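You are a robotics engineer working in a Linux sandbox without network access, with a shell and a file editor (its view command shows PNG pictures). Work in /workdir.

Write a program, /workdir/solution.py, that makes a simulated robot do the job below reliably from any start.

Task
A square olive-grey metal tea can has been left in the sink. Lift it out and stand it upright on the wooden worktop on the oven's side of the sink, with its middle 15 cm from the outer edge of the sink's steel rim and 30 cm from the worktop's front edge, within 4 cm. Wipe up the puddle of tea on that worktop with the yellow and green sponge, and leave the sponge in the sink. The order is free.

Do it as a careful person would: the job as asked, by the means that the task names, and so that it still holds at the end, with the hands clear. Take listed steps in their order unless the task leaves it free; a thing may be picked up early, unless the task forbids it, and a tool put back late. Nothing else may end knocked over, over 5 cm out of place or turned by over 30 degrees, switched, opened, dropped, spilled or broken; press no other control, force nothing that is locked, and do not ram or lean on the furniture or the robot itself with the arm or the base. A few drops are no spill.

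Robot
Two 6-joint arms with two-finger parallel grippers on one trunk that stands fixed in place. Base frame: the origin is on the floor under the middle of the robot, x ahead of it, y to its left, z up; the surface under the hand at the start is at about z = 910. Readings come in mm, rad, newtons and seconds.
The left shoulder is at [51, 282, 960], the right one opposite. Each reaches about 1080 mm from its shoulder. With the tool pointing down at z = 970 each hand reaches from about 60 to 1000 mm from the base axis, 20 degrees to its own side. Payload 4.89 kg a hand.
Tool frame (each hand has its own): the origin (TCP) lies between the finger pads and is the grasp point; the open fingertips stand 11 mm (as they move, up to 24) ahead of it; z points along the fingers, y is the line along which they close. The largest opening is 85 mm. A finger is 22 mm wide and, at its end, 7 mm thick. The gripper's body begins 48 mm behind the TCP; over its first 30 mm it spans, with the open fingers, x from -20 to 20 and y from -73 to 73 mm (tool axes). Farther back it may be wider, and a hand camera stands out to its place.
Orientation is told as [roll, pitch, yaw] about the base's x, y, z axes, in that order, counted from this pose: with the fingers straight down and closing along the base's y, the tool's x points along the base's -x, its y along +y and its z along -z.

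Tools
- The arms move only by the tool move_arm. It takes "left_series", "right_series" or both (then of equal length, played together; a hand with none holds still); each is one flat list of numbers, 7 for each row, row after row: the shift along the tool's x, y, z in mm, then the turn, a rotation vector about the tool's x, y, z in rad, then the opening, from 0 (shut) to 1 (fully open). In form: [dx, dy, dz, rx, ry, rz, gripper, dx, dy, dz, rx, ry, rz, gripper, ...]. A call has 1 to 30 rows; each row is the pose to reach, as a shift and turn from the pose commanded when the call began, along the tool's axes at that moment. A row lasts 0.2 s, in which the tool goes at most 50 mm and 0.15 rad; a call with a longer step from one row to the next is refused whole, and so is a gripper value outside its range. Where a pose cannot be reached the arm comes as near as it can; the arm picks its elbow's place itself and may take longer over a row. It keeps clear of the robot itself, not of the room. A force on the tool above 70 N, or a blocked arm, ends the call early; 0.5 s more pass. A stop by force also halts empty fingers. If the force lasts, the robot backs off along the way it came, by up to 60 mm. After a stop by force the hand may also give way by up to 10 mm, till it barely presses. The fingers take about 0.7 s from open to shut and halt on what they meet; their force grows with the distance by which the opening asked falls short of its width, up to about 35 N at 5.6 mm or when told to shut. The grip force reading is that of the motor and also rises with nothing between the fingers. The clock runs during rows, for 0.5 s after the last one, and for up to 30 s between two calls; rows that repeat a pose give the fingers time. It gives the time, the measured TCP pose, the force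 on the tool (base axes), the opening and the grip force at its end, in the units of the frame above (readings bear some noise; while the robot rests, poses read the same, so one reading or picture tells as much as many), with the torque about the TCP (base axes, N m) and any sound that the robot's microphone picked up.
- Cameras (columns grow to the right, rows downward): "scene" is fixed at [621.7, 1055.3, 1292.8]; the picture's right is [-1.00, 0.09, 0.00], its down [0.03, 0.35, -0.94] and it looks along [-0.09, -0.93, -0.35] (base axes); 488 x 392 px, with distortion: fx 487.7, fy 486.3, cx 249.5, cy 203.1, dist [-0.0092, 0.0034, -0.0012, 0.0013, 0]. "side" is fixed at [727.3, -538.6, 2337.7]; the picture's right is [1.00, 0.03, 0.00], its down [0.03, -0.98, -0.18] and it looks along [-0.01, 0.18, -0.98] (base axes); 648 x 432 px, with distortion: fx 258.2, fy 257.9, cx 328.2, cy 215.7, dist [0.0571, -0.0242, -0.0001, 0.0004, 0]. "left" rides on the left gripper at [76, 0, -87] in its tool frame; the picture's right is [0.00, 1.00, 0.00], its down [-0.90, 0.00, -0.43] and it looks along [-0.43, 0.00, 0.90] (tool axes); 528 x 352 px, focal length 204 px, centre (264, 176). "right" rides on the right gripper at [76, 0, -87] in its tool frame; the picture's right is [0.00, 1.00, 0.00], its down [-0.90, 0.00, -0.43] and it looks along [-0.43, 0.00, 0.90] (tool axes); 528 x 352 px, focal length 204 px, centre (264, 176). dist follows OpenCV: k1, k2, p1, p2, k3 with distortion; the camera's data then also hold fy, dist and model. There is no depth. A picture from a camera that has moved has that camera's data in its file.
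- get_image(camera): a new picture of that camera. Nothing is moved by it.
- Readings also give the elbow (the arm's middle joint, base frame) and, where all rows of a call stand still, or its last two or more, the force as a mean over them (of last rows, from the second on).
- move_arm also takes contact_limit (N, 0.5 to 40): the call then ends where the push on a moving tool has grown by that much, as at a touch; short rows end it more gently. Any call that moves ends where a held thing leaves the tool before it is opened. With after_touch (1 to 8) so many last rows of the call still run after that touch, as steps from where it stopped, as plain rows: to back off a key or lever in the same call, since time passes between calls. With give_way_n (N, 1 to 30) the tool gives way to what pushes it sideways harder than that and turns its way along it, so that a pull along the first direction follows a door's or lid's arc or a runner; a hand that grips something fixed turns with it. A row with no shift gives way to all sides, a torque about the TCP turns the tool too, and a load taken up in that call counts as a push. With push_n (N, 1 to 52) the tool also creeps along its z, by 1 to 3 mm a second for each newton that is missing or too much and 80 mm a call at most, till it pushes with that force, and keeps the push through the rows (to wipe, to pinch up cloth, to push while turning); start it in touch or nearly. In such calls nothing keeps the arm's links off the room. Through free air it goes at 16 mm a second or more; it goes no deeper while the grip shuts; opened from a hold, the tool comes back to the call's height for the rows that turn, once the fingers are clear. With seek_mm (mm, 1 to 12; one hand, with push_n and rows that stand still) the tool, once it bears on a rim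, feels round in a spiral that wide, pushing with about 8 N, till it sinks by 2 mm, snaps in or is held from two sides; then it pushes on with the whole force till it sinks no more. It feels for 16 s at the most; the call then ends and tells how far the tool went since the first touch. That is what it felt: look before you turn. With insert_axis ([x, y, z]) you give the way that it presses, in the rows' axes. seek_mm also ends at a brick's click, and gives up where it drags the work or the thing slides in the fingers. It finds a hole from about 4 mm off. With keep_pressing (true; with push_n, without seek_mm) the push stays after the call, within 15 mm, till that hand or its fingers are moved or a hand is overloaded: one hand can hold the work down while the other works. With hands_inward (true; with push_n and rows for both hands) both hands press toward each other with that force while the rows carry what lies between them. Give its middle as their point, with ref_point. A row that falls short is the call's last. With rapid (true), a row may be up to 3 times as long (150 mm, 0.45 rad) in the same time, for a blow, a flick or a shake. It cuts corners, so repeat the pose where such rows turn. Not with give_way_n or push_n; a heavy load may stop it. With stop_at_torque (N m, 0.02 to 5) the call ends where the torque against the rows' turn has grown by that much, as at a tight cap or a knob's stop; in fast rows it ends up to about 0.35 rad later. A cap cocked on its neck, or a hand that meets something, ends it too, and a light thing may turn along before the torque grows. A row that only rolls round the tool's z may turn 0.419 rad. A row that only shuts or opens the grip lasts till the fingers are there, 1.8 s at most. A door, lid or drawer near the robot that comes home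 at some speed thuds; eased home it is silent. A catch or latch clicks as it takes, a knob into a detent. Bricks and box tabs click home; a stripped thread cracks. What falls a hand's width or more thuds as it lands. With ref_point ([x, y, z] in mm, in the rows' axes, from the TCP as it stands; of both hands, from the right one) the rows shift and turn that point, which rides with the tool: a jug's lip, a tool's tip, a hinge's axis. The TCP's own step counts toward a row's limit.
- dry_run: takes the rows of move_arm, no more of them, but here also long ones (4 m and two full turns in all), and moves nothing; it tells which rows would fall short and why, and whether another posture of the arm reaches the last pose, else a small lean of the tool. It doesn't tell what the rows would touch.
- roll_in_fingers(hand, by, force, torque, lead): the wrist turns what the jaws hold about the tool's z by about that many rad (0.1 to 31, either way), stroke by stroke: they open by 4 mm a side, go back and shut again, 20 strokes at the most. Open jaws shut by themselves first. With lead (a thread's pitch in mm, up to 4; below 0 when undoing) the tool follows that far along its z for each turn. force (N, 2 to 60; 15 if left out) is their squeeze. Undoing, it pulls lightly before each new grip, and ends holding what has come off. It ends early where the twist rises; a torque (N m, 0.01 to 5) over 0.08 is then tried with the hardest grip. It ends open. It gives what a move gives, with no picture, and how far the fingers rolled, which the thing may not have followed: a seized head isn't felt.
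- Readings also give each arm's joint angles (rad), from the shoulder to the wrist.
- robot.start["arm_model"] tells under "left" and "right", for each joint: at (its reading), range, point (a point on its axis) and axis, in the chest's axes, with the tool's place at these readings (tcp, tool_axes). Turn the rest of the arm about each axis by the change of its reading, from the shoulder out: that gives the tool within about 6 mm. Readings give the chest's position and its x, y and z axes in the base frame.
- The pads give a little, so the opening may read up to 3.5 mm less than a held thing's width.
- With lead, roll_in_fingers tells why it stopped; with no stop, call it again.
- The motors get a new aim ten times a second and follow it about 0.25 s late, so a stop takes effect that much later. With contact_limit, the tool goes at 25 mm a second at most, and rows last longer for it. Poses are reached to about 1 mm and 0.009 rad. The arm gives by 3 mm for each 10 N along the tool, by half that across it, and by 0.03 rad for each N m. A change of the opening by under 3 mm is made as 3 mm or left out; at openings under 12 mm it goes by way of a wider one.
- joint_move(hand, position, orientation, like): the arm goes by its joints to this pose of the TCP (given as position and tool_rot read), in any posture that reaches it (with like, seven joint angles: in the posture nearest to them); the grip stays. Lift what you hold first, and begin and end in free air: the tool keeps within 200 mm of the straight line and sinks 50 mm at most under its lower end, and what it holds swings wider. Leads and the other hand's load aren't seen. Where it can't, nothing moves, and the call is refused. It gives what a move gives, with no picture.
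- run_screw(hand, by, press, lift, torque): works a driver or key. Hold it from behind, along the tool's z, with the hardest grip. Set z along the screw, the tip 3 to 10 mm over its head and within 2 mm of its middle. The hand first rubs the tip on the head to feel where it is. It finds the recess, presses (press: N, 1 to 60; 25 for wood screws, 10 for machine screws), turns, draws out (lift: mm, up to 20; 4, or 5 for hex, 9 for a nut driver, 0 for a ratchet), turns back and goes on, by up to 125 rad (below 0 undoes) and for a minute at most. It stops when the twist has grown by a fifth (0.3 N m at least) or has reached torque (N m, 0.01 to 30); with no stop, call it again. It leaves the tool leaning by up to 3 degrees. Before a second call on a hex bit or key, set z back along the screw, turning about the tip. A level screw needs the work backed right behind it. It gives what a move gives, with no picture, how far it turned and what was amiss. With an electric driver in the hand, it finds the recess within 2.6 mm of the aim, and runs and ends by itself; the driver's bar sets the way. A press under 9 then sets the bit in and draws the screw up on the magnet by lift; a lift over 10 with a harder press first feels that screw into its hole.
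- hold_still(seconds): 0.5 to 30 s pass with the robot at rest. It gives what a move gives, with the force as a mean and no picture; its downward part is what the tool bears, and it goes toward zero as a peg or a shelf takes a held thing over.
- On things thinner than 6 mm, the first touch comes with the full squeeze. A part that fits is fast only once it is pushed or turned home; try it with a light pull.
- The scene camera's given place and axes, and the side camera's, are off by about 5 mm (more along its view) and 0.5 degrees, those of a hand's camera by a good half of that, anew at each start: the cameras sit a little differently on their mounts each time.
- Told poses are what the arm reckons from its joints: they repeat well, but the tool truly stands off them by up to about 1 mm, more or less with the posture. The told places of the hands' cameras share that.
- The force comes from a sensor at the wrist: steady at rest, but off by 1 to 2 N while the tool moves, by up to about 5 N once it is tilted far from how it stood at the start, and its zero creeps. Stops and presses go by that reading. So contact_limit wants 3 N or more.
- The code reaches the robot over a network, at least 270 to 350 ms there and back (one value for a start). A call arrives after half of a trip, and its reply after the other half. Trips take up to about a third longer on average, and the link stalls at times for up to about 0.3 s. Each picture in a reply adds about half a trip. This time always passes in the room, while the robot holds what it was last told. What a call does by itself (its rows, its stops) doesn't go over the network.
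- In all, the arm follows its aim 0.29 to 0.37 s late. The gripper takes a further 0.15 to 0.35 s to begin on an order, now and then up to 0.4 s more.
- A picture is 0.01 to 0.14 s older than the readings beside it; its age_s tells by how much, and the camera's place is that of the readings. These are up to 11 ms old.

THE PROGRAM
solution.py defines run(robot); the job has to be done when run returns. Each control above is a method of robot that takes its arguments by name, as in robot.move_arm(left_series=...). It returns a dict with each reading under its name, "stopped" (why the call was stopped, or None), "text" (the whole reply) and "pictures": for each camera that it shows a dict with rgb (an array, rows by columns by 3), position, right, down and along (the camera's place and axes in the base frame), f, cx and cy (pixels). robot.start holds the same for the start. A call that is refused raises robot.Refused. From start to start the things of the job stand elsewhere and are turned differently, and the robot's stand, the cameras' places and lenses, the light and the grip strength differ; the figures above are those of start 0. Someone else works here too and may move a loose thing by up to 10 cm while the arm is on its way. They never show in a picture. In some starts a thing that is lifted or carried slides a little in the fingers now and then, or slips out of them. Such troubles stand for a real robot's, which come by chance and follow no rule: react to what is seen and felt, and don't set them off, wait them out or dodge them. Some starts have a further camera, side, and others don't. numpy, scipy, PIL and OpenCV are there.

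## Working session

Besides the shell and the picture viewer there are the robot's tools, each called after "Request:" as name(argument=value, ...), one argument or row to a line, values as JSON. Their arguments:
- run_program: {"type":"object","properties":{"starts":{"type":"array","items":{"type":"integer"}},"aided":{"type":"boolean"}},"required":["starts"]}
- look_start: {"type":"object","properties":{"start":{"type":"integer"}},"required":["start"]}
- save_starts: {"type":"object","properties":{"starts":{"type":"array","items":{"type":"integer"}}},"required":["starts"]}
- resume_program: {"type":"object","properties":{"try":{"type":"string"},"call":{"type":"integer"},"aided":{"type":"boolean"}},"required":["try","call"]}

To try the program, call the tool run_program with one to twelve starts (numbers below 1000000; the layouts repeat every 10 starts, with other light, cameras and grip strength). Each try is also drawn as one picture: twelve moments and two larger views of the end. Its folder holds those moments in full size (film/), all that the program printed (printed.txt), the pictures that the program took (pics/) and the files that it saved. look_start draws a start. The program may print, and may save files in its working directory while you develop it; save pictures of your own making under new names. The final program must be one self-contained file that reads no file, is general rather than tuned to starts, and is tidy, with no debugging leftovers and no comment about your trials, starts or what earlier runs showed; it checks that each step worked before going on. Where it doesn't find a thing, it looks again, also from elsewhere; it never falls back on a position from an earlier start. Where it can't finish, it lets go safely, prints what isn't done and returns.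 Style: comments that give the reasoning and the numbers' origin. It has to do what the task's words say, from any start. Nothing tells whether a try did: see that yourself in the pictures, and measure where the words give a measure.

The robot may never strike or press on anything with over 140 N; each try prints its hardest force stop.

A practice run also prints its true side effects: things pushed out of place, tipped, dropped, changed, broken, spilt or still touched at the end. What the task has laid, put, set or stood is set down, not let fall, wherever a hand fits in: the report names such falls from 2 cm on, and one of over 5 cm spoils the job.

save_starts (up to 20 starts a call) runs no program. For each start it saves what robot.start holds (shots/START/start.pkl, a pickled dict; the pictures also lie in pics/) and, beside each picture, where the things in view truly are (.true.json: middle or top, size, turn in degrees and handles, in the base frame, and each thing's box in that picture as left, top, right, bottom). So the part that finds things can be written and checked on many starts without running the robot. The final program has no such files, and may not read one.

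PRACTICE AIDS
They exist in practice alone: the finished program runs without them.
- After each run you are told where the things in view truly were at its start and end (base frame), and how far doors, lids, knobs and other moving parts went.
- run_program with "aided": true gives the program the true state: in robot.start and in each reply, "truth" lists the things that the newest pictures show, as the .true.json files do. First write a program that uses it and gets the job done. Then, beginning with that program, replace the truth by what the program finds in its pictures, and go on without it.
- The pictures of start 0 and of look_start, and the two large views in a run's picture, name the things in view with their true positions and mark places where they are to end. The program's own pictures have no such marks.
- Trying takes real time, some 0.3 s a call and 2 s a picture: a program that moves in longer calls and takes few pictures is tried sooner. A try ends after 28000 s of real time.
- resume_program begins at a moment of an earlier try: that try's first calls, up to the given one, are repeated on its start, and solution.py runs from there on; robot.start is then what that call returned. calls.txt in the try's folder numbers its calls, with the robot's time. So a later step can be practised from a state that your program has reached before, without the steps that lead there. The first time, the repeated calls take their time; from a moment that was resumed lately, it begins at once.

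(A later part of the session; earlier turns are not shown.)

View /workdir/runs/007_start65/film.png

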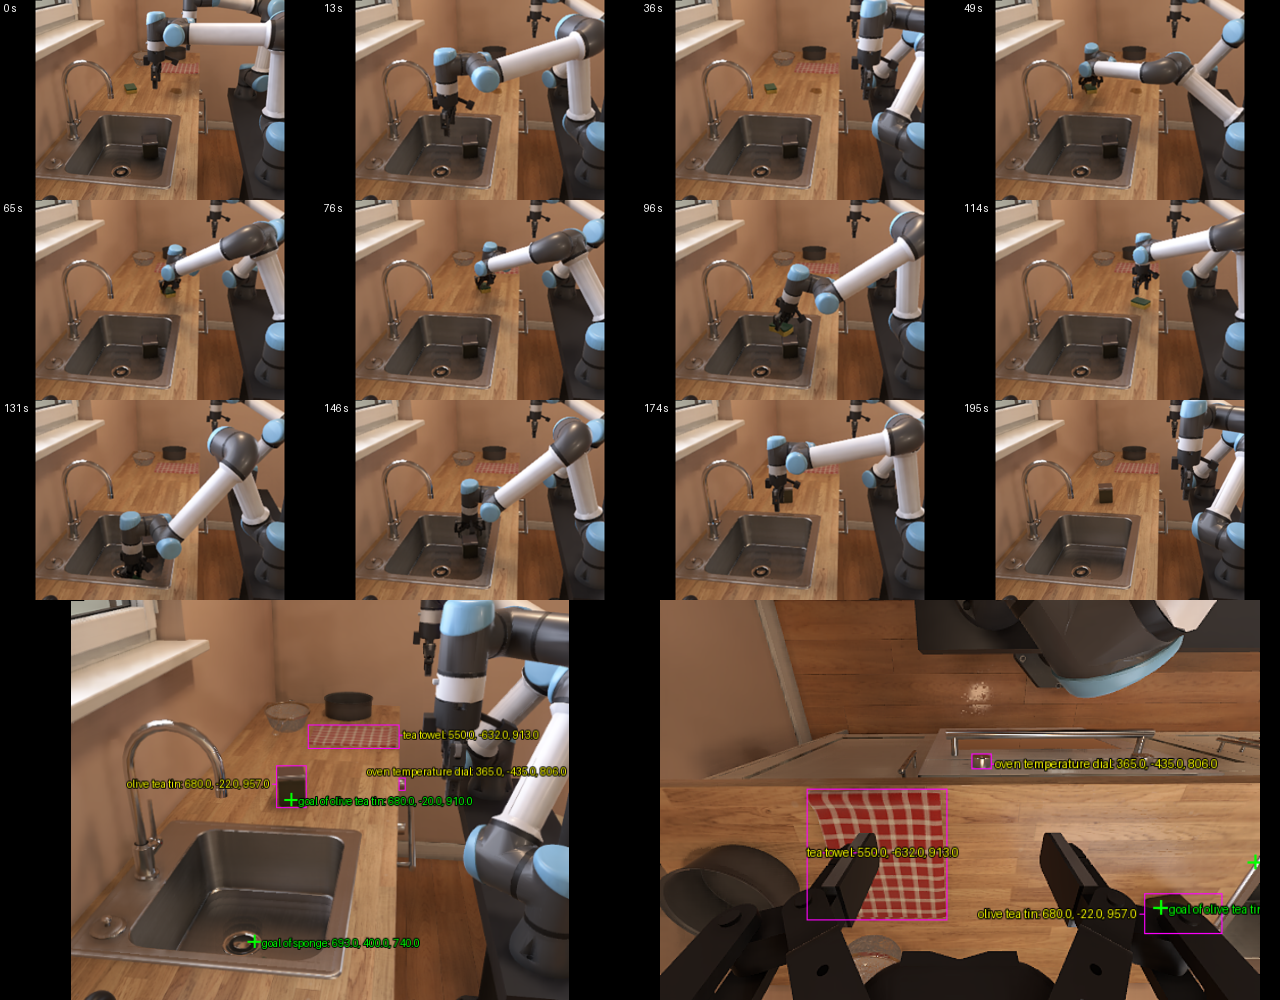

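```bash
cd /workdir/dev && ls && cat build.sh && cat p0.py p1.py
```

```text
base.py
build.sh
c.png
c2.png
crop.py
data.py
fake.py
m0.png
m1.png
m2.png
m3.png
m4.png
mont.py
o.txt
o1.py
o2.py
o3.py
o4.py
o5.py
o6.py
p0.py
p1.py
p2.py
p3.py
p4.py
p5.py
sheet.py
sol.py
summ.py
t_all.py
t_can.py
t_can2.py
t_can3.py
t_can4.py
t_crop.py
t_front.py
t_ik.py
t_mount.py
t_mount2.py
t_sink.py
t_sp.py
t_tea.py
t_tea2.py
util.py
wrap.py
#!/bin/sh
cd /workdir/dev; cat $(ls p[0-9].py) > sol.py
if [ "$1" = dev ]; then cat sol.py wrap.py > ../solution.py; elif [ "$1" = final ]; then grep -v '#DEV' sol.py > ../solution.py; fi
"""Wipe up the tea, leave the sponge in the sink, and stand the tea can on the worktop.

The sponge goes first, because it may lie where the can is to stand and the can would be in the
way of the wiping. Everything is placed relative to the sink, which is found in the pictures.
Every step starts from a fresh look, is checked afterwards and is repeated if it didn't work.

Lengths are mm and angles rad. A pose is [x, y, z, roll, pitch, yaw] as the robot tells it, except
that yaw runs on past half a turn, so that it also says which way round the wrist is wound.
"""
import heapq
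import itertools

import cv2
import numpy as np
from scipy import ndimage
from scipy.spatial.distance import cdist
from scipy.spatial.transform import Rotation

# The kitchen, measured in pictures. x and y count from the middle of the sink's bowl, x toward
# the wall and y to the left; the oven is on the right.
WORKTOP_Z = 910.0
RIM_Z = 912.0
FLOOR_Z = 740.0                     # of the bowl
MOUTH = np.array([185.0, 230.0])    # half sizes of the bowl at the rim ...
BOTTOM = np.array([173.0, 218.0])   # ... and at its floor
BOWL_CORNER = 50.0                  # radius
RIM_FRONT = -223.0
RIM_SIDE = 270.0
WALL_X = 295.0
CLEAR_X = -370.0                    # ahead of the worktop and the handles under it
SPOUT_X, TAP_X, SPOUT_Z, BOW_Z = 45.0, 235.0, 1117.0, 1171.0   # the tap is a bow on two uprights

# The things: half sizes.
CAN = np.array([39.0, 39.0, 47.5])
SPONGE = np.array([45.0, 30.0, 16.0])

# The task: from the rim's outer edge and from the worktop's front edge.
GOAL_FROM_RIM = 150.0
GOAL_FROM_FRONT = 300.0

OPEN = 85.0                         # the largest opening
TOOL_DOWN = np.diag([-1.0, 1.0, -1.0])
HANDS = ("right", "left")


class Trouble(Exception):
    """A step went wrong in a way that a fresh look and another attempt may mend."""


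def axes_of(poses):
    """The tool's axes (columns, base frame) for one pose or an array of them."""
    return Rotation.from_euler("xyz", np.asarray(poses)[..., 3:]).as_matrix() @ TOOL_DOWN


def turn_z(angles):
    """Rotation matrices about the vertical."""
    return Rotation.from_rotvec(np.multiply.outer(angles, [0.0, 0.0, 1.0])).as_matrix()


def wrapped(angle, period=2 * np.pi):
    return (angle + period / 2) % period - period / 2


def grid(*values):
    """All combinations of the given values, one to a row."""
    return np.stack(np.meshgrid(*values, indexing="ij"), -1).reshape(-1, len(values)).astype(float)


def shifted(pose, shift):
    return np.asarray(pose) + np.r_[shift, 0.0, 0.0, 0.0]


def climb(score, start, steps, rounds):
    """Maximise score(rows of parameters) on ever finer grids round the start."""
    best, steps = np.array(start, float), np.array(steps, float)
    offsets = grid(*[np.arange(-2, 3)] * len(best))
    for _ in range(rounds):
        trials = best + offsets * steps
        scores = score(trials)
        best, steps = trials[np.argmax(scores)], steps / 2
    return best, scores.max()


# ---------------------------------------------------------------- the room and the arms as shapes

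class Kitchen:
    """Where the fixed furniture is, given the bowl's middle and the worktop's direction."""

    def __init__(self, x, y, yaw):
        self.origin, self.yaw, self.turn = np.array([x, y, 0.0]), yaw, turn_z(yaw)

    def to_base(self, points):
        return np.asarray(points, float) @ self.turn.T + self.origin

    def to_local(self, points):
        return (np.asarray(points, float) - self.origin) @ self.turn

    @staticmethod
    def inside_bowl(local):
        """Level distance from the bowl's wall (or, higher up, its mouth); negative outside."""
        height = np.clip((local[..., 2:] - FLOOR_Z) / (RIM_Z - FLOOR_Z), 0, 1)
        beyond = np.abs(local[..., :2]) - (BOTTOM + height * (MOUTH - BOTTOM) - BOWL_CORNER)
        return (BOWL_CORNER - np.linalg.norm(np.maximum(beyond, 0), axis=-1)
                - np.minimum(beyond.max(-1), 0))

    def in_sight(self, eye, points):
        """Whether the counter leaves the points open to view: those in the bowl through its mouth."""
        eye, points = self.to_local(eye), self.to_local(points)
        depth = RIM_Z - points[..., 2:]
        share = np.clip(depth / np.maximum(eye[2] - points[..., 2:], 1), 0, 1)
        return (depth[..., 0] < 5) | (self.inside_bowl(points + share * (eye - points)) > 3)

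    def surfaces(self, step):
        """Spots where a thing can rest: on the bowl's floor, round the sink and on the oven's side."""
        floor = grid(np.arange(-MOUTH[0], MOUTH[0], step), np.arange(-MOUTH[1], MOUTH[1], step), [FLOOR_Z])
        top = grid(np.arange(-300, WALL_X - 25, step), np.arange(-1100, RIM_SIDE + 60, step), [WORKTOP_Z])
        return self.to_base(np.r_[floor[self.inside_bowl(floor) > 25], top[self.inside_bowl(top) < 0]])

    def distance(self, points):
        """Distance from the counter with its bowl, the wall, the window sill and the tap."""
        local = self.to_local(points)
        x, y, z = np.moveaxis(local, -1, 0)
        inside = self.inside_bowl(local)
        beside = np.maximum.reduce([inside, CLEAR_X - x, 0 * x])
        counter = np.where(z < RIM_Z, np.minimum(np.maximum(inside, CLEAR_X - x), z - FLOOR_Z),
                           np.hypot(beside, z - RIM_Z))
        sill = np.hypot(np.maximum(WALL_X - 110 - x, 0), np.maximum(1290 - z, 0))
        middle, radius = (SPOUT_X + TAP_X) / 2, (TAP_X - SPOUT_X) / 2
        bow = np.where(z > BOW_Z, np.abs(np.hypot(x - middle, z - BOW_Z) - radius),
                       np.minimum(np.hypot(x - SPOUT_X, np.maximum(SPOUT_Z + 13 - z, 0)),
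                                  np.abs(x - TAP_X)))
        tap = np.hypot(bow, y) - 13                 # the tube's radius
        # The tap's foot and its lever, which stands up to 75 mm to the right, as one block.
        lever = np.linalg.norm([x - TAP_X, y - np.clip(y, -55, 0), np.maximum(z - 1045, 0)], axis=0) - 27
        return np.minimum.reduce([counter, WALL_X - x, sill, tap, lever])


def fingertip(width):
    """How far the fingertips stand ahead of the TCP: 11 mm when open, 24 when shut."""
    return 24 - 13 * (width / OPEN) ** 2


def hand_balls(width):
    """The gripper and the wrist's last link as balls: rows of x, y, z (tool axes) and radius."""
    half, tip = width / 2, fingertip(width)
    finger = [(x, half + 4, tip - back, 6) for x in (-6, 6) for back in (5, 16, 27)]
    finger += [(0, half + 11, tip - 42, 15), (0, half / 2 + 33, -55, 20), (0, 50, -72, 23), (0, 22, -68, 22)]
    body = [(0, 0, z, 42) for z in (-115, -145, -175, -205, -235, -260)]
    camera = [(80, 0, -98, 22), (55, 0, -110, 14), (-42, 0, -100, 25)]
    return np.array(finger + [(x, -y, z, r) for x, y, z, r in finger] + body + camera, float)


def box_balls(centre, turn, half):
    """A box as balls about 26 mm apart (base frame)."""
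    lines = [np.linspace(13 - h, h - 13, max(1, round(h / 13))) for h in half]
    centres = grid(*lines) @ turn.T + centre
    return np.c_[centres, np.full(len(centres), 16.0)]


class ArmShape:
    """Closed-form posture of one arm (elbow up, as it starts) and the balls that it fills."""

    # Link lengths as robot.start["arm_model"] gives them.
    UPPER, FORE, WRIST, TOOL, OFFSET = 425.0, 392.0, 100.0, 242.0, 134.0
    ROLL_RANGE = 3.0                # the last joint ends at 3.054

    def __init__(self, start, hand):
        self.base = np.add(start["chest position"], start["arm_model"][hand]["point"][0])
        self.side = -1.0 if hand == "left" else 1.0     # the wrist is offset toward the other arm

    def heading(self, point):
        """Direction of the arm's plane when the wrist is over this point."""
        x, y = np.moveaxis(np.asarray(point)[..., :2] - self.base[:2], -1, 0)
        return np.arctan2(y, x) - self.side * np.arcsin(self.OFFSET / np.maximum(np.hypot(x, y), self.OFFSET))

    def solve(self, poses, axes):
        """For rows of poses: mm to spare before the arm's limits, and balls along its links."""
        along = axes[:, :, 2]
        wrist = poses[:, :3] - self.TOOL * along
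        heading = self.heading(wrist)
        out = np.c_[np.cos(heading), np.sin(heading), 0 * heading]
        across = np.c_[-out[:, 1], out[:, 0], 0 * heading]
        link = np.cross(along, across)
        link /= np.linalg.norm(link, axis=1, keepdims=True)
        knuckle = wrist - self.WRIST * link
        ahead, up = ((knuckle - self.base) * out).sum(1), knuckle[:, 2] - self.base[2]
        span = np.hypot(ahead, up)
        rise = np.arctan2(up, ahead) + np.arccos(np.clip(
            (span ** 2 + self.UPPER ** 2 - self.FORE ** 2) / (2 * span * self.UPPER), -1, 1))
        elbow = self.base + self.UPPER * (np.cos(rise)[:, None] * out + np.outer(np.sin(rise), [0, 0, 1]))
        offset = self.side * self.OFFSET * across
        roll = np.arctan2((axes[:, :, 1] * -link).sum(1), (axes[:, :, 0] * -link).sum(1))
        wound = poses[:, 5] - heading
        roll = wound + wrapped(roll - wound)
        # 7 mm short of full stretch the elbow still has 15 degrees. The limits are known better than
        # the room is, so a mm of reach counts double, and a rad of the last joint as 200 mm.
        spare = np.minimum.reduce([2 * (self.UPPER + self.FORE - 7 - span), ahead - 40,
                                   200 * (self.ROLL_RANGE - np.abs(roll))])
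        chains = [(wrist, knuckle, 3, 42), (knuckle + offset * 0.15, knuckle - offset * 1.1, 5, 45),
                  (knuckle - offset, elbow, 9, 45), (elbow + offset, self.base + offset, 7, 60)]
        centres = np.concatenate([np.linspace(a, b, n, axis=1) for a, b, n, _ in chains], 1)
        return spare, centres, np.concatenate([[r] * n for _, _, n, r in chains])
```

```bash
cd /workdir/dev && cat p2.py p3.py
```

```text
# ---------------------------------------------------------------------------------------- seeing

class View:
    """One picture with its camera, read at points of the room."""

    def __init__(self, picture, tool=None, width=OPEN, mount=(0.0, 0.0, 0.0)):
        """A hand's camera also needs the tool's pose and opening, and the error of its mount."""
        self.rgb = np.asarray(picture["rgb"], np.float32)
        self.position = np.array(picture["position"], float)
        self.axes = np.array([picture["right"], picture["down"], picture["along"]], float).T
        self.focal = np.array([picture["f"], picture.get("fy", picture["f"])])
        self.centre = np.array([picture["cx"], picture["cy"]]) - 0.5    # pixel 0 spans 0 to 1
        self.lens = picture.get("dist")
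        # In logarithms the light's strength and colour only add a constant.
        self.log = np.log(self.rgb + 12)
        self.tensors = {}
        # Green over the mean of red and blue, which a warm or a cold light hardly changes. Against
        # the rest of the picture it is 0.22 or more on the sponge, green or yellow, and 0.1 on tea.
        self.green = cv2.GaussianBlur(self.log @ np.float32([-0.5, 1, -0.5]), (0, 0), 0.7)
        self.green -= np.median(self.green)
        self.free = np.ones(self.rgb.shape[:2], np.float32)     # 0 where the hand hides the room
        if tool is not None:
            self.position += axes_of(tool) @ mount
            self.hide_hand(tool, width)

    def hide_hand(self, tool, width):
        half, tip = width / 2, fingertip(width)
        parts = [grid((-12, 12), (half - 2, half + 10), (tip + 2, tip - 38)),
                 np.r_[grid((-16, 16), (half - 2, half + 18), (tip - 36,)), grid((-21, 21), (14, 76), (-72,))],
                 grid((-20, 20), (0, 40), (-48, -70))]
        for corners, side in itertools.product(parts, (1, -1)):
            self.hide((corners * [1, side, 1]) @ axes_of(tool).T + tool[:3])

    def hide(self, points, margin=0):
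        """Mark as not free what lies behind the hull of the points, grown by the margin."""
        if len(points):
            pixels = self.pixels(points[:, None] + margin * np.r_[np.eye(3), -np.eye(3)]).reshape(-1, 2)
            cv2.fillConvexPoly(self.free, cv2.convexHull(np.round(pixels).astype(np.int32)), 0)

    def pixels(self, points):
        seen = (points - self.position) @ self.axes
        depth = np.maximum(seen[..., 2], 1e-3)
        x, y = np.clip(seen[..., 0] / depth, -9, 9), np.clip(seen[..., 1] / depth, -9, 9)
        if self.lens is not None:
            k1, k2, p1, p2, k3 = self.lens
            r2 = np.minimum(x * x + y * y, 2.5)     # farther out the polynomial may fold back
            gain = 1 + r2 * (k1 + r2 * (k2 + r2 * k3))
            x, y = (x * gain + 2 * p1 * x * y + p2 * (r2 + 2 * x * x),
                    y * gain + 2 * p2 * x * y + p1 * (r2 + 2 * y * y))
        return (np.stack([x, y], -1) * self.focal + self.centre).astype(np.float32)

    @staticmethod
    def read(image, pixels):
        """The image at a two-dimensional array of pixels; 0 outside."""
        return np.concatenate([cv2.remap(image, part, None, cv2.INTER_LINEAR)     # takes < 32767 rows
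                               for part in np.array_split(pixels, len(pixels) // 30000 + 1)])

    def edge_support(self, points, directions, blur):
        """How clearly (-1 to 1) the picture has an edge through each point along its direction.

        Either side may be the brighter one and contrast counts only up to a point, since steel
        shows whatever it mirrors. Also gives whether each point is in free view.
        """
        if blur not in self.tensors:
            smooth = cv2.GaussianBlur(self.log, (0, 0), 0.7)
            dx, dy = (cv2.Sobel(smooth, -1, *order) / 8 for order in ((1, 0), (0, 1)))
            tensor = np.dstack([(dx * dx - dy * dy).mean(2), 2 * (dx * dy).mean(2)])
            size = np.sqrt((dx * dx + dy * dy).mean(2))[..., None]
            tensor /= (size + 1e-4) * (size + 0.05)     # a slope of 5 % a pixel counts half
            self.tensors[blur] = cv2.GaussianBlur(tensor, (0, 0), blur) if blur else tensor
        pixels = self.pixels(points)
        u, v = np.moveaxis(self.pixels(points + 2 * directions) - pixels, -1, 0)
        tensor = self.read(self.tensors[blur], pixels)
        support = (tensor[..., 0] * (v * v - u * u) - tensor[..., 1] * 2 * u * v) / (u * u + v * v + 1e-9)
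        return support, self.read(self.free, pixels) > 0.99


def segments(ends, count):
    """Points spread along line segments (pairs of ends), and their directions."""
    ends = np.asarray(ends, float)
    run = ends[:, 1] - ends[:, 0]
    points = ends[:, :1] + ((np.arange(count) + 0.5) / count)[:, None] * run[:, None]
    return points.reshape(-1, 3), np.repeat(run / np.linalg.norm(run, axis=1, keepdims=True), count, 0)


def placed(points, places):
    """Points of a shape for each row of places (x, y, yaw)."""
    return (np.einsum("nij,mj->nmi", turn_z(places[:, 2]), points)
            + np.c_[places[:, :2], np.zeros(len(places))][:, None])


def find_sink(views, near=None):
    """The kitchen, from the straight edges of the bowl's mouth and the rim; None if not in view."""
    (a, b), z = MOUTH, RIM_Z
    p, q = MOUTH - BOWL_CORNER
    points, directions = segments(
        [[(s * a, -q, z), (s * a, q, z)] for s in (-1, 1)] + [[(-p, s * b, z), (p, s * b, z)] for s in (-1, 1)]
        + [[(-a, s * RIM_SIDE, z), (a, s * RIM_SIDE, z)] for s in (-1, 1)]
        + [[(RIM_FRONT, -b, z), (RIM_FRONT, b, z)]], 8)

    def score(places, blur):
        total = 0
        for view in views:
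            support, free = view.edge_support(placed(points, places), placed(directions, places * [0, 0, 1]), blur)
            total = total + (support * free).mean(1)
        return total / len(views)

    if near is None:
        # The robot faces the counter, with the sink somewhere within the reach of its arms.
        places = grid(np.arange(450, 1000, 8), np.arange(-800, 800, 8), (-0.06, 0, 0.06))
        starts = places[np.argsort(-score(places, 1.5))[:12]]
    else:
        starts = [[*near.origin[:2], near.yaw]]
    place, quality = max((climb(lambda places: score(places, 0.5), start, (4, 4, 0.02), 4) for start in starts),
                         key=lambda found: found[1])
    find_sink.q = quality #DEV
    return Kitchen(*place) if quality > 0.17 else None


def mount_error(view, tool, width):
    """How far a hand's camera sits off its told place (tool axes), from the open fingers in its picture.

    The error is some 3 mm, as much as the fingers have to spare beside the can.
    """
    # A finger's end as it shows: its rounded edges take a millimetre or so off the told size.
    half, tip, side, thick = width / 2, fingertip(width) - 1.5, 10.2, 7.0
    corners = np.array([(-side, half, tip - 30), (-side, half, tip), (side, half, tip),
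                        (side, half + thick, tip), (side, half + thick, tip - 15)])
    outline = np.stack([corners[:-1], corners[1:]], 1)
    points, directions = segments(np.r_[outline, outline * [1, -1, 1]], 8)
    outward = np.repeat([(0, -1, 0), (0, -1, 0), (1, 0, 1), (0, 1, 0)], 8, 0)
    outward = np.r_[outward, outward * [1, -1, 1]]
    axes = axes_of(tool)

    def score(errors, blur):
        seen = (points - errors[:, None]) @ axes.T + tool[:3]
        support, _ = view.edge_support(seen, directions @ axes.T, blur)
        # The fingers are black, so the outline has to be darker on their side than on the other.
        inner, outer = (view.read(view.log, view.pixels(seen + way * outward @ axes.T)).mean(2) for way in (-1, 1))
        return (support + 0.5 * np.clip(outer - inner, -1, 1)).mean(1)

    errors = grid(*[np.arange(-12, 12.1, 1.2)] * 3)
    return climb(lambda errors: score(errors, 0), errors[np.argmax(score(errors, 1.0))], (0.6, 0.6, 0.6), 3)[0]


def find_front_edge(views, kitchen):
    """x of the worktop's front edge beside the sink; None if it isn't in view.

    It is the first long line ahead of the rim: farther out come the oven's handle and the floor.
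    """
    xs = np.arange(RIM_FRONT - 25, RIM_FRONT - 170, -1)
    lines = kitchen.to_base(grid(xs, np.arange(-700, -100, 10), [WORKTOP_Z])).reshape(len(xs), -1, 3)
    total, count = 0, 0
    for view in views:
        sides = [view.pixels(lines + way * kitchen.turn[:, 0]) for way in (-3, 3)]
        free = np.minimum(*[view.read(view.free, side) for side in sides]) > 0.99
        step = np.linalg.norm(view.read(view.log, sides[0]) - view.read(view.log, sides[1]), axis=2)
        total, count = total + (step * free).sum(1), count + free.sum(1)
    clear = total / np.maximum(count, 20) > 0.3     # the joints between the staves reach half of that
    return xs[np.argmax(clear)] - 3 if clear.any() else None


class Box:
    """The can or the sponge where it was seen: its middle, its yaw and its half sizes."""

    def __init__(self, centre, yaw, half):
        self.centre, self.yaw, self.half = np.array(centre, float), yaw, half

    def balls(self):
        return box_balls(self.centre, turn_z(self.yaw), self.half)

    def in_sink(self):
        return self.centre[2] < RIM_Z


# A box's twelve edges: -1 or 1 tells on which sides each one lies, 0 along which axis it runs.
EDGES = np.array([np.roll([0, a, b], k) for k in range(3) for a in (-1, 1) for b in (-1, 1)], float)
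ALONG = 1 - np.abs(EDGES)
ROUNDING = 6.0      # radius of the can's and the sponge's edges


def box_edges(view, centres, turns, halves, count):
    """Points on the edges of boxes where this camera sees them curve away.

    For each box and point it gives the place, the edge's direction, the outward direction in the
    picture, and how many of the edge's two faces show: with one, it is part of the outline.
    """
    eye = np.einsum("nji,nj->ni", turns, view.position - centres)[:, None]
    cores = EDGES * (halves - ROUNDING)
    outward = np.cross(ALONG, eye - cores)
    outward *= np.sign((outward * EDGES).sum(2, keepdims=True)) / np.linalg.norm(outward, axis=2, keepdims=True)
    shown = (EDGES * eye > halves).sum(2)
    middles = cores + ROUNDING * np.where((shown == 2)[..., None], EDGES * 0.7, outward)
    shares = (2 * np.arange(count) + 1 - count) / count
    points = middles[:, :, None] + (ALONG * (halves - ROUNDING))[:, None] * shares[:, None]
    back = turns.transpose(0, 2, 1)
    return (points.reshape(len(centres), -1, 3) @ back + centres[:, None], np.repeat(ALONG, count, 0) @ back,
            np.repeat(outward, count, 1) @ back, np.repeat(shown, count, 1))


def best_box(score, centres, yaws, half, enough):
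    """The box that fits best, if its score is enough: tries the centres and yaws, then refines a few."""
    if not len(centres):
        return None
    rough = np.array([score(centres, turn_z(np.full(len(centres), yaw)), False) for yaw in yaws])
    left, found = rough.max(0), []
    for _ in range(5):
        k = np.argmax(left)
        left[np.linalg.norm(centres - centres[k], axis=1) < 20] = -np.inf
        z = centres[k, 2]
        (x, y, yaw), quality = climb(
            lambda places: score(places * [1, 1, 0] + [0, 0, z], turn_z(places[:, 2]), True),
            [*centres[k, :2], yaws[np.argmax(rough[:, k])]], (3, 3, 0.05), 4)
        found.append((Box([x, y, z], yaw, half), quality))
    box, quality = max(found, key=lambda fit: fit[1])
    best_box.q = quality #DEV
    return box if quality > enough else None


def find_can(views, kitchen, spots):
    """The can, if it stands on one of the spots, by its edges: its lid mirrors all sorts of colours."""
    of_lid = EDGES[:, 2] > 0
    halves = CAN - np.where(of_lid[:, None], [0.5, 0.5, 0], [2.7, 2.7, 0])  # the lid laps over the body

    def score(centres, turns, fine):
        count, total, weight = (8 if fine else 3), 0, 0
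        for view in views:
            points, directions, _, shown = box_edges(view, centres, turns, halves, count)
            support, free = view.edge_support(points, directions, 0.5 if fine else 1.5)
            # The dark body's edges show less well, and not at all between two of its faces.
            weights = np.where(np.repeat(of_lid, count), 1, 0.5 * (shown == 1)) / count
            weights = weights * free * kitchen.in_sight(view.position, points)
            total, weight = total + (support * weights).sum(1), weight + weights.sum(1)
        return total / (weight + 1.5)       # so that an edge or two alone can't score high

    centres = spots + [0, 0, CAN[2]]
    in_view = np.any([view.read(view.free, view.pixels(centres[None]))[0] > 0 for view in views], axis=0)
    # The can scores about 0.5; the drain and the bowl's corners come to 0.3.
    return best_box(score, centres[in_view], np.radians(np.arange(0, 90, 10)), CAN, 0.33)


def find_sponge(views, kitchen, spots):
    """The sponge, if it lies on one of the spots: the box whose outline just holds its colours."""
    coloured = [np.clip((view.green - 0.12) / 0.1, 0, 1) for view in views]

    def score(centres, turns, fine):
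        total, weight = 0, 0
        for view, colour in zip(views, coloured):
            points, _, outward, shown = box_edges(view, centres, turns, SPONGE, 6)
            inner, outer = (view.pixels(points + way * outward * (3 if fine else 7)) for way in (-1, 1))
            weights = ((shown == 1) * kitchen.in_sight(view.position, points)
                       * (np.minimum(view.read(view.free, inner), view.read(view.free, outer)) > 0.99)) / 6
            step = view.read(colour, inner) - view.read(colour, outer)
            total, weight = total + (step * weights).sum(1), weight + weights.sum(1)
        return total / (weight + 1.5)

    centres = spots + [0, 0, SPONGE[2]]
    likely = np.any([view.read(view.green * view.free, view.pixels(centres[None]))[0] > 0.2 for view in views], axis=0)
    return best_box(score, centres[likely], np.radians(np.arange(0, 180, 15)), SPONGE, 0.35)


class Tea:
    """Which points of the oven's worktop are wet. Once seen wet, a point counts so until it is seen dry."""

    STEP = 3.0

    def __init__(self, kitchen):
        xs, ys = np.arange(-300, WALL_X - 20, self.STEP), np.arange(-1000, -RIM_SIDE - 6, self.STEP)
        self.grid = kitchen.to_base(grid(xs, ys, [WORKTOP_Z])).reshape(len(xs), -1, 3)
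        self.wet = np.zeros(self.grid.shape[:2], bool)
        self.reach = None       # the puddle as it was found and as far as wiping may smear it

    def points(self):
        return self.grid[self.wet]

    def lack_of_blue(self, view):
        """How much less blue than the wood round it each point is; -inf where that can't be seen.

        Tea takes 15 to 30 % of the blue, while grain and shadow dim blue and green alike.
        """
        pixels = view.pixels(self.grid)
        free = ndimage.binary_erosion(view.read(view.free, pixels) > 0.99, iterations=2, border_value=1)
        if not free.any():
            return np.full(free.shape, -np.inf)
        colour = view.read(view.log, pixels)
        blue = ndimage.gaussian_filter(colour[..., 2] - colour[..., 1], 1.0)
        blue -= np.median(blue[free])
        # Gloss and light tint the wood too, but over wide areas: so compare within 180 mm as well.
        # What isn't wood is filled with a chequer of extremes, which leaves a median as it is.
        chequer = 255 * (np.indices(free.shape).sum(0) % 2)
        levels = np.where(free & (blue < 0.08), np.clip(128 + 200 * blue, 0, 255), chequer)
        around = (cv2.medianBlur(levels.astype(np.uint8), 61) - 128.0) / 200
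        lack = np.minimum(around, 0) - blue
        # The sponge's yellow lacks far more blue than tea does, and tints the wood beside it.
        sponge = (lack > 0.4) | (view.read(view.green, pixels) > 0.27)
        return np.where(free & ~ndimage.binary_dilation(sponge, iterations=8), lack, -np.inf)

    def update(self, views):
        # Tea doesn't show where it mirrors the window, so it is enough that one view shows it.
        lack = np.max([self.lack_of_blue(view) for view in views], axis=0)
        # A patch reaches as far as some blue is lacking; its size is the area where much is.
        patches, count = ndimage.label(lack > 0.07)
        sizes = np.bincount(patches[lack > 0.12], minlength=count + 1) * self.STEP ** 2
        if self.reach is None:
            if sizes.max() < 600:       # square mm: less is no puddle
                return
            self.reach = ndimage.distance_transform_edt(patches != np.argmax(sizes)) * self.STEP < 80
        self.wet = ((sizes > 60)[patches] & self.reach) | (self.wet & np.isinf(lack))
```

```bash
cd /workdir/dev && cat p4.py
```

```text
# ---------------------------------------------------------------------------------------- moving

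CAMERA = np.array([76.0, 0.0, -87.0])       # on the hand, in tool axes; then its right, down and view
CAMERA_AXES = np.array([[0, 1, 0], [-0.902, 0, -0.431], [-0.431, 0, 0.902]]).T
NOTHING = np.zeros((0, 4))                  # as a list of balls
HOVER = 65.0    # the last look before a grasp is from this far back along the fingers
LIFT = 40.0     # a thing is lifted and lowered straight for this far: more than the sponge's height


def backed_off(poses, by):
    """The poses drawn back along the fingers."""
    poses = np.array(poses, float)
    poses[..., :3] -= by * axes_of(poses)[..., 2]
    return poses


def pose_distance(a, b):
    """How far apart poses are, with 100 mm (about the camera's arm) for each rad."""
    return np.linalg.norm((a - b) * [1, 1, 1, 100, 100, 100], axis=-1)


class Arm:
    """One arm: knows its pose, opening and load, finds free ways and moves along them."""

    MARGIN = 25.0       # kept from everything on the way: covers errors of the model and of tracking

    def __init__(self, robot, hand):
        self.robot, self.hand, self.shape = robot, hand, ArmShape(robot.start, hand)
        self.reply = robot.start
        self.pose = self.told = np.r_[self.reading("position"), self.reading("tool_rot")]
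        self.opening = OPEN
        self.load = NOTHING     # balls of what it holds, in tool axes
        self.kitchen = None
        self.mount = mount_error(View(robot.start["pictures"][hand]), self.told, self.reading("width"))

    def reading(self, name):
        return self.reply[f"{self.hand}_{name}"]

    def view(self, picture=None):
        picture = picture or self.robot.get_image(camera=self.hand)["pictures"][self.hand]
        view = View(picture, self.told, self.reading("width"), self.mount)
        view.hide(self.load[:, :3] @ axes_of(self.told).T + self.told[:3], 35)
        return view

    def room(self, poses, things=NOTHING, load=None):
        """For each pose, the mm to spare toward furniture, things (balls) and the arm's limits."""
        poses = np.atleast_2d(poses)
        axes = axes_of(poses)
        spare, centres, radii = self.shape.solve(poses, axes)
        load = self.load if load is None else load
        if len(load):       # it is carried over the counter only, never over the floor
            spare = np.minimum(spare, self.kitchen.to_local(poses[:, :3])[:, 0] - RIM_FRONT + 85)
        balls = np.r_[hand_balls(OPEN), load]
        centres = np.concatenate([centres, balls[:, :3] @ axes.transpose(0, 2, 1) + poses[:, None, :3]], 1)
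        radii = np.r_[radii, balls[:, 3]]
        gaps = self.kitchen.distance(centres)
        if len(things):
            apart = cdist(centres.reshape(-1, 3), things[:, :3]) - things[:, 3]
            gaps = np.minimum(gaps, apart.min(1).reshape(gaps.shape))
        return np.minimum(spare, (gaps - radii).min(1))

    def route(self, start, end, things, load=None):
        """A short free way of straight legs, as its corners; None if none is found."""
        ends = np.array([start, end])
        room_at_ends = self.room(ends, things, load)

        def fit(poses):
            # An end that lies in a tight place asks for less room near it.
            needed = (room_at_ends - 2 + 0.12 * pose_distance(poses[:, None], ends)).min(1)
            return self.room(poses, things, load) >= np.minimum(needed, self.MARGIN)

        def free(a, b):
            poses = np.linspace(a, b, int(pose_distance(a, b) / 12) + 2)
            return fit(poses[::4]).all() and fit(poses).all()

        if free(start, end):
            return [end]
        # Corners to choose from lie round the ends and the middle, mostly above them and toward the
        # robot. Their orientations lie between those of the ends, so a level load stays level.
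        steps = grid((-220, -140, -70, -25, 0, 40), (-140, -60, 0, 60, 140), (-60, 0, 60, 120, 180, 230))
        shares = grid((0, 0.5, 1), (0, 0.5, 1))
        middles = start + np.repeat(shares, 3, axis=1) * (end - start)
        nodes = (middles[:, None] + np.c_[steps, 0 * steps]).reshape(-1, 6)
        nodes = np.unique(np.round(nodes[fit(nodes)], 3), axis=0)
        nodes = np.r_[ends, nodes[np.random.default_rng(0).permutation(len(nodes))[:500]]]
        # Best-first search; a leg is only tested when its turn comes. Each corner costs like 60 mm.
        to_end = 1.5 * pose_distance(nodes, end)
        queue, came_from = [(0.0, 0.0, 0, None)], {}
        for _ in range(6000):
            while queue and queue[0][2] in came_from:
                heapq.heappop(queue)
            if not queue:
                break
            _, cost, node, before = heapq.heappop(queue)
            if before is not None and not free(nodes[before], nodes[node]):
                continue
            came_from[node] = before
            if node == 1:
                corners = [end]
                while node != 0:
                    node = came_from[node]
                    if node != 0 and not free(nodes[came_from[node]], corners[0]):
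                        corners.insert(0, nodes[node])
                return corners
            legs = pose_distance(nodes, nodes[node])
            for k in {1, *np.argsort(legs)[:120]} - came_from.keys():
                heapq.heappush(queue, (cost + legs[k] + 60 + to_end[k], cost + legs[k] + 60, k, node))
        return None

    def line(self, target, speed=180.0, **options):
        """Go straight to the pose. Gives True if a contact_limit among the options ended the move."""
        start = self.pose
        # Rows last 0.2 s and may turn 0.15 rad; a load is turned at half that rate.
        turn = np.linalg.norm(target[3:] - start[3:]) / (0.07 if len(self.load) else 0.12)
        count = int(max(np.linalg.norm(target[:3] - start[:3]) / (0.2 * speed), turn)) + 1
        # Half steps at both ends ease the start and the stop.
        shares = np.r_[np.arange(0.5, count), count] / count
        poses = start + shares[:, None] * (target - start)
        for part in np.array_split(poses, len(poses) // 24 + 1):     # so under half a turn a call
            axes = axes_of(self.pose)
            rows = np.c_[(part[:, :3] - self.pose[:3]) @ axes,
                         Rotation.from_matrix(axes.T @ axes_of(part)).as_rotvec(),
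                         np.full(len(part), self.opening / OPEN)]
            if self.play(rows, part[-1], **options):
                return True
        if pose_distance(self.told, target) > 8:
            raise Trouble(f"the {self.hand} hand didn't get where it was sent")
        return False

    def play(self, rows, aim, **options):
        before, width = self.pose, self.reading("width")
        self.reply = self.robot.move_arm(**{f"{self.hand}_series": np.ravel(rows).tolist()}, **options)
        self.told = np.r_[self.reading("position"), self.reading("tool_rot")]
        stopped = self.reply["stopped"]
        if stopped:     # somewhere between the two poses
            aim = min(np.linspace(before, aim, 20), key=lambda pose: pose_distance(
                pose, np.r_[self.told[:5], pose[5] + wrapped(self.told[5] - pose[5])]))
        self.told[5] = aim[5] + wrapped(self.told[5] - aim[5])
        # Rows count from the commanded pose, which isn't told: it is the aim, unless the arm fell short.
        off = stopped or pose_distance(self.told, aim) > 4
        self.pose = self.told.copy() if off else aim + 0.3 * (self.told - aim)
        if len(self.load):
            if self.reading("width") < width - 1.5:     # the fingers are closing: see where they end
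                self.reply = self.robot.hold_still(seconds=1.0)
            if not self.holds():
                raise Trouble(f"the {self.hand} hand has lost what it held")
        if stopped and "as much as was asked" not in stopped:
            raise Trouble(stopped)
        return bool(stopped)

    def holds(self):
        # The pinched sponge pushes back with about 6 N, where empty fingers read under 3; without
        # the can, they shut.
        return self.reading("grasp_force") > 3.5 and self.reading("width") > 35

    def grip(self, opening):
        self.opening = opening
        self.play([0, 0, 0, 0, 0, 0, opening / OPEN], self.pose)

    def travel(self, target, things, speed=180.0):
        corners = self.route(self.pose, target, things)
        if corners is None:
            raise Trouble(f"no free way for the {self.hand} hand")
        for corner in corners:
            self.line(corner, speed)

    def touch_down(self, z):
        """Lower the load till it rests, which should be with the TCP at this height or, if it slid, above."""
        for _ in range(4):
            before = self.pose[2]
            if not self.line(np.r_[self.pose[:2], z - 12, self.pose[3:]], 20, contact_limit=3.5):
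                break
            # The force reading wanders on the move: a touch well above z counts when it comes again.
            if self.pose[2] < z + 6 or self.pose[2] > before - 5:
                return
        raise Trouble(f"the {self.hand} hand felt nothing under its load")

    def let_go(self):
        """Open and draw back: along the fingers if there is room for it, else straight up."""
        self.load = NOTHING
        self.grip(OPEN)
        ways = np.array([backed_off(self.pose, HOVER), shifted(self.pose, [0, 0, HOVER]), self.pose])
        self.line(ways[np.argmax(np.minimum(self.room(ways), 5))], 80)

    def first_reached(self, poses, costs, things):
        """Go to the cheapest of the poses that has a free way to it; False if none has."""
        for pose in poses[np.argsort(costs)[:6]]:
            corners = self.route(self.pose, pose, things)
            if corners is not None:
                for corner in corners:
                    self.line(corner)
                return True
        return False

    def look_at(self, point, distance, yaw, things, across=0.0):
        """A view of the point from about this distance and heading, or None if the arm can't get one.

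        With across, the point is put that far off the picture's middle (a tangent), beside a load.
        """
        lean = (0.0,) if len(self.load) else np.radians([-30, -15, 0, 15])
        choices = grid(distance * np.array([0.85, 1, 1.2]), lean, np.radians(np.arange(-90, 91, 15)),
                       (-2 * np.pi, 0, 2 * np.pi))
        poses = np.zeros((len(choices), 6))
        poses[:, 3:5] = self.pose[3:5] if len(self.load) else 0
        poses[:, 4] += choices[:, 1]
        poses[:, 5] = self.kitchen.yaw + yaw + choices[:, 2] + choices[:, 3]
        # A little above the picture's middle, since the fingers fill its lower corners.
        ray = CAMERA_AXES @ [across, -0.1, 1] / np.hypot(across, 1)
        poses[:, :3] = point - np.einsum("nij,nj->ni", axes_of(poses), CAMERA + choices[:, :1] * ray)
        costs = np.abs(choices[:, 0] / distance - 1) + np.abs(choices[:, 1]) + np.abs(choices[:, 2])
        fits = self.room(poses, things) > self.MARGIN
        return self.view() if self.first_reached(poses[fits], costs[fits], things) else None

    def park(self, things):
        """Draw back to the arm's own side, in front of the counter, out of the other arm's way."""
        self.travel(np.array([300, -480 * self.shape.side, 1200, 0, 0, 0.0]), things)
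```

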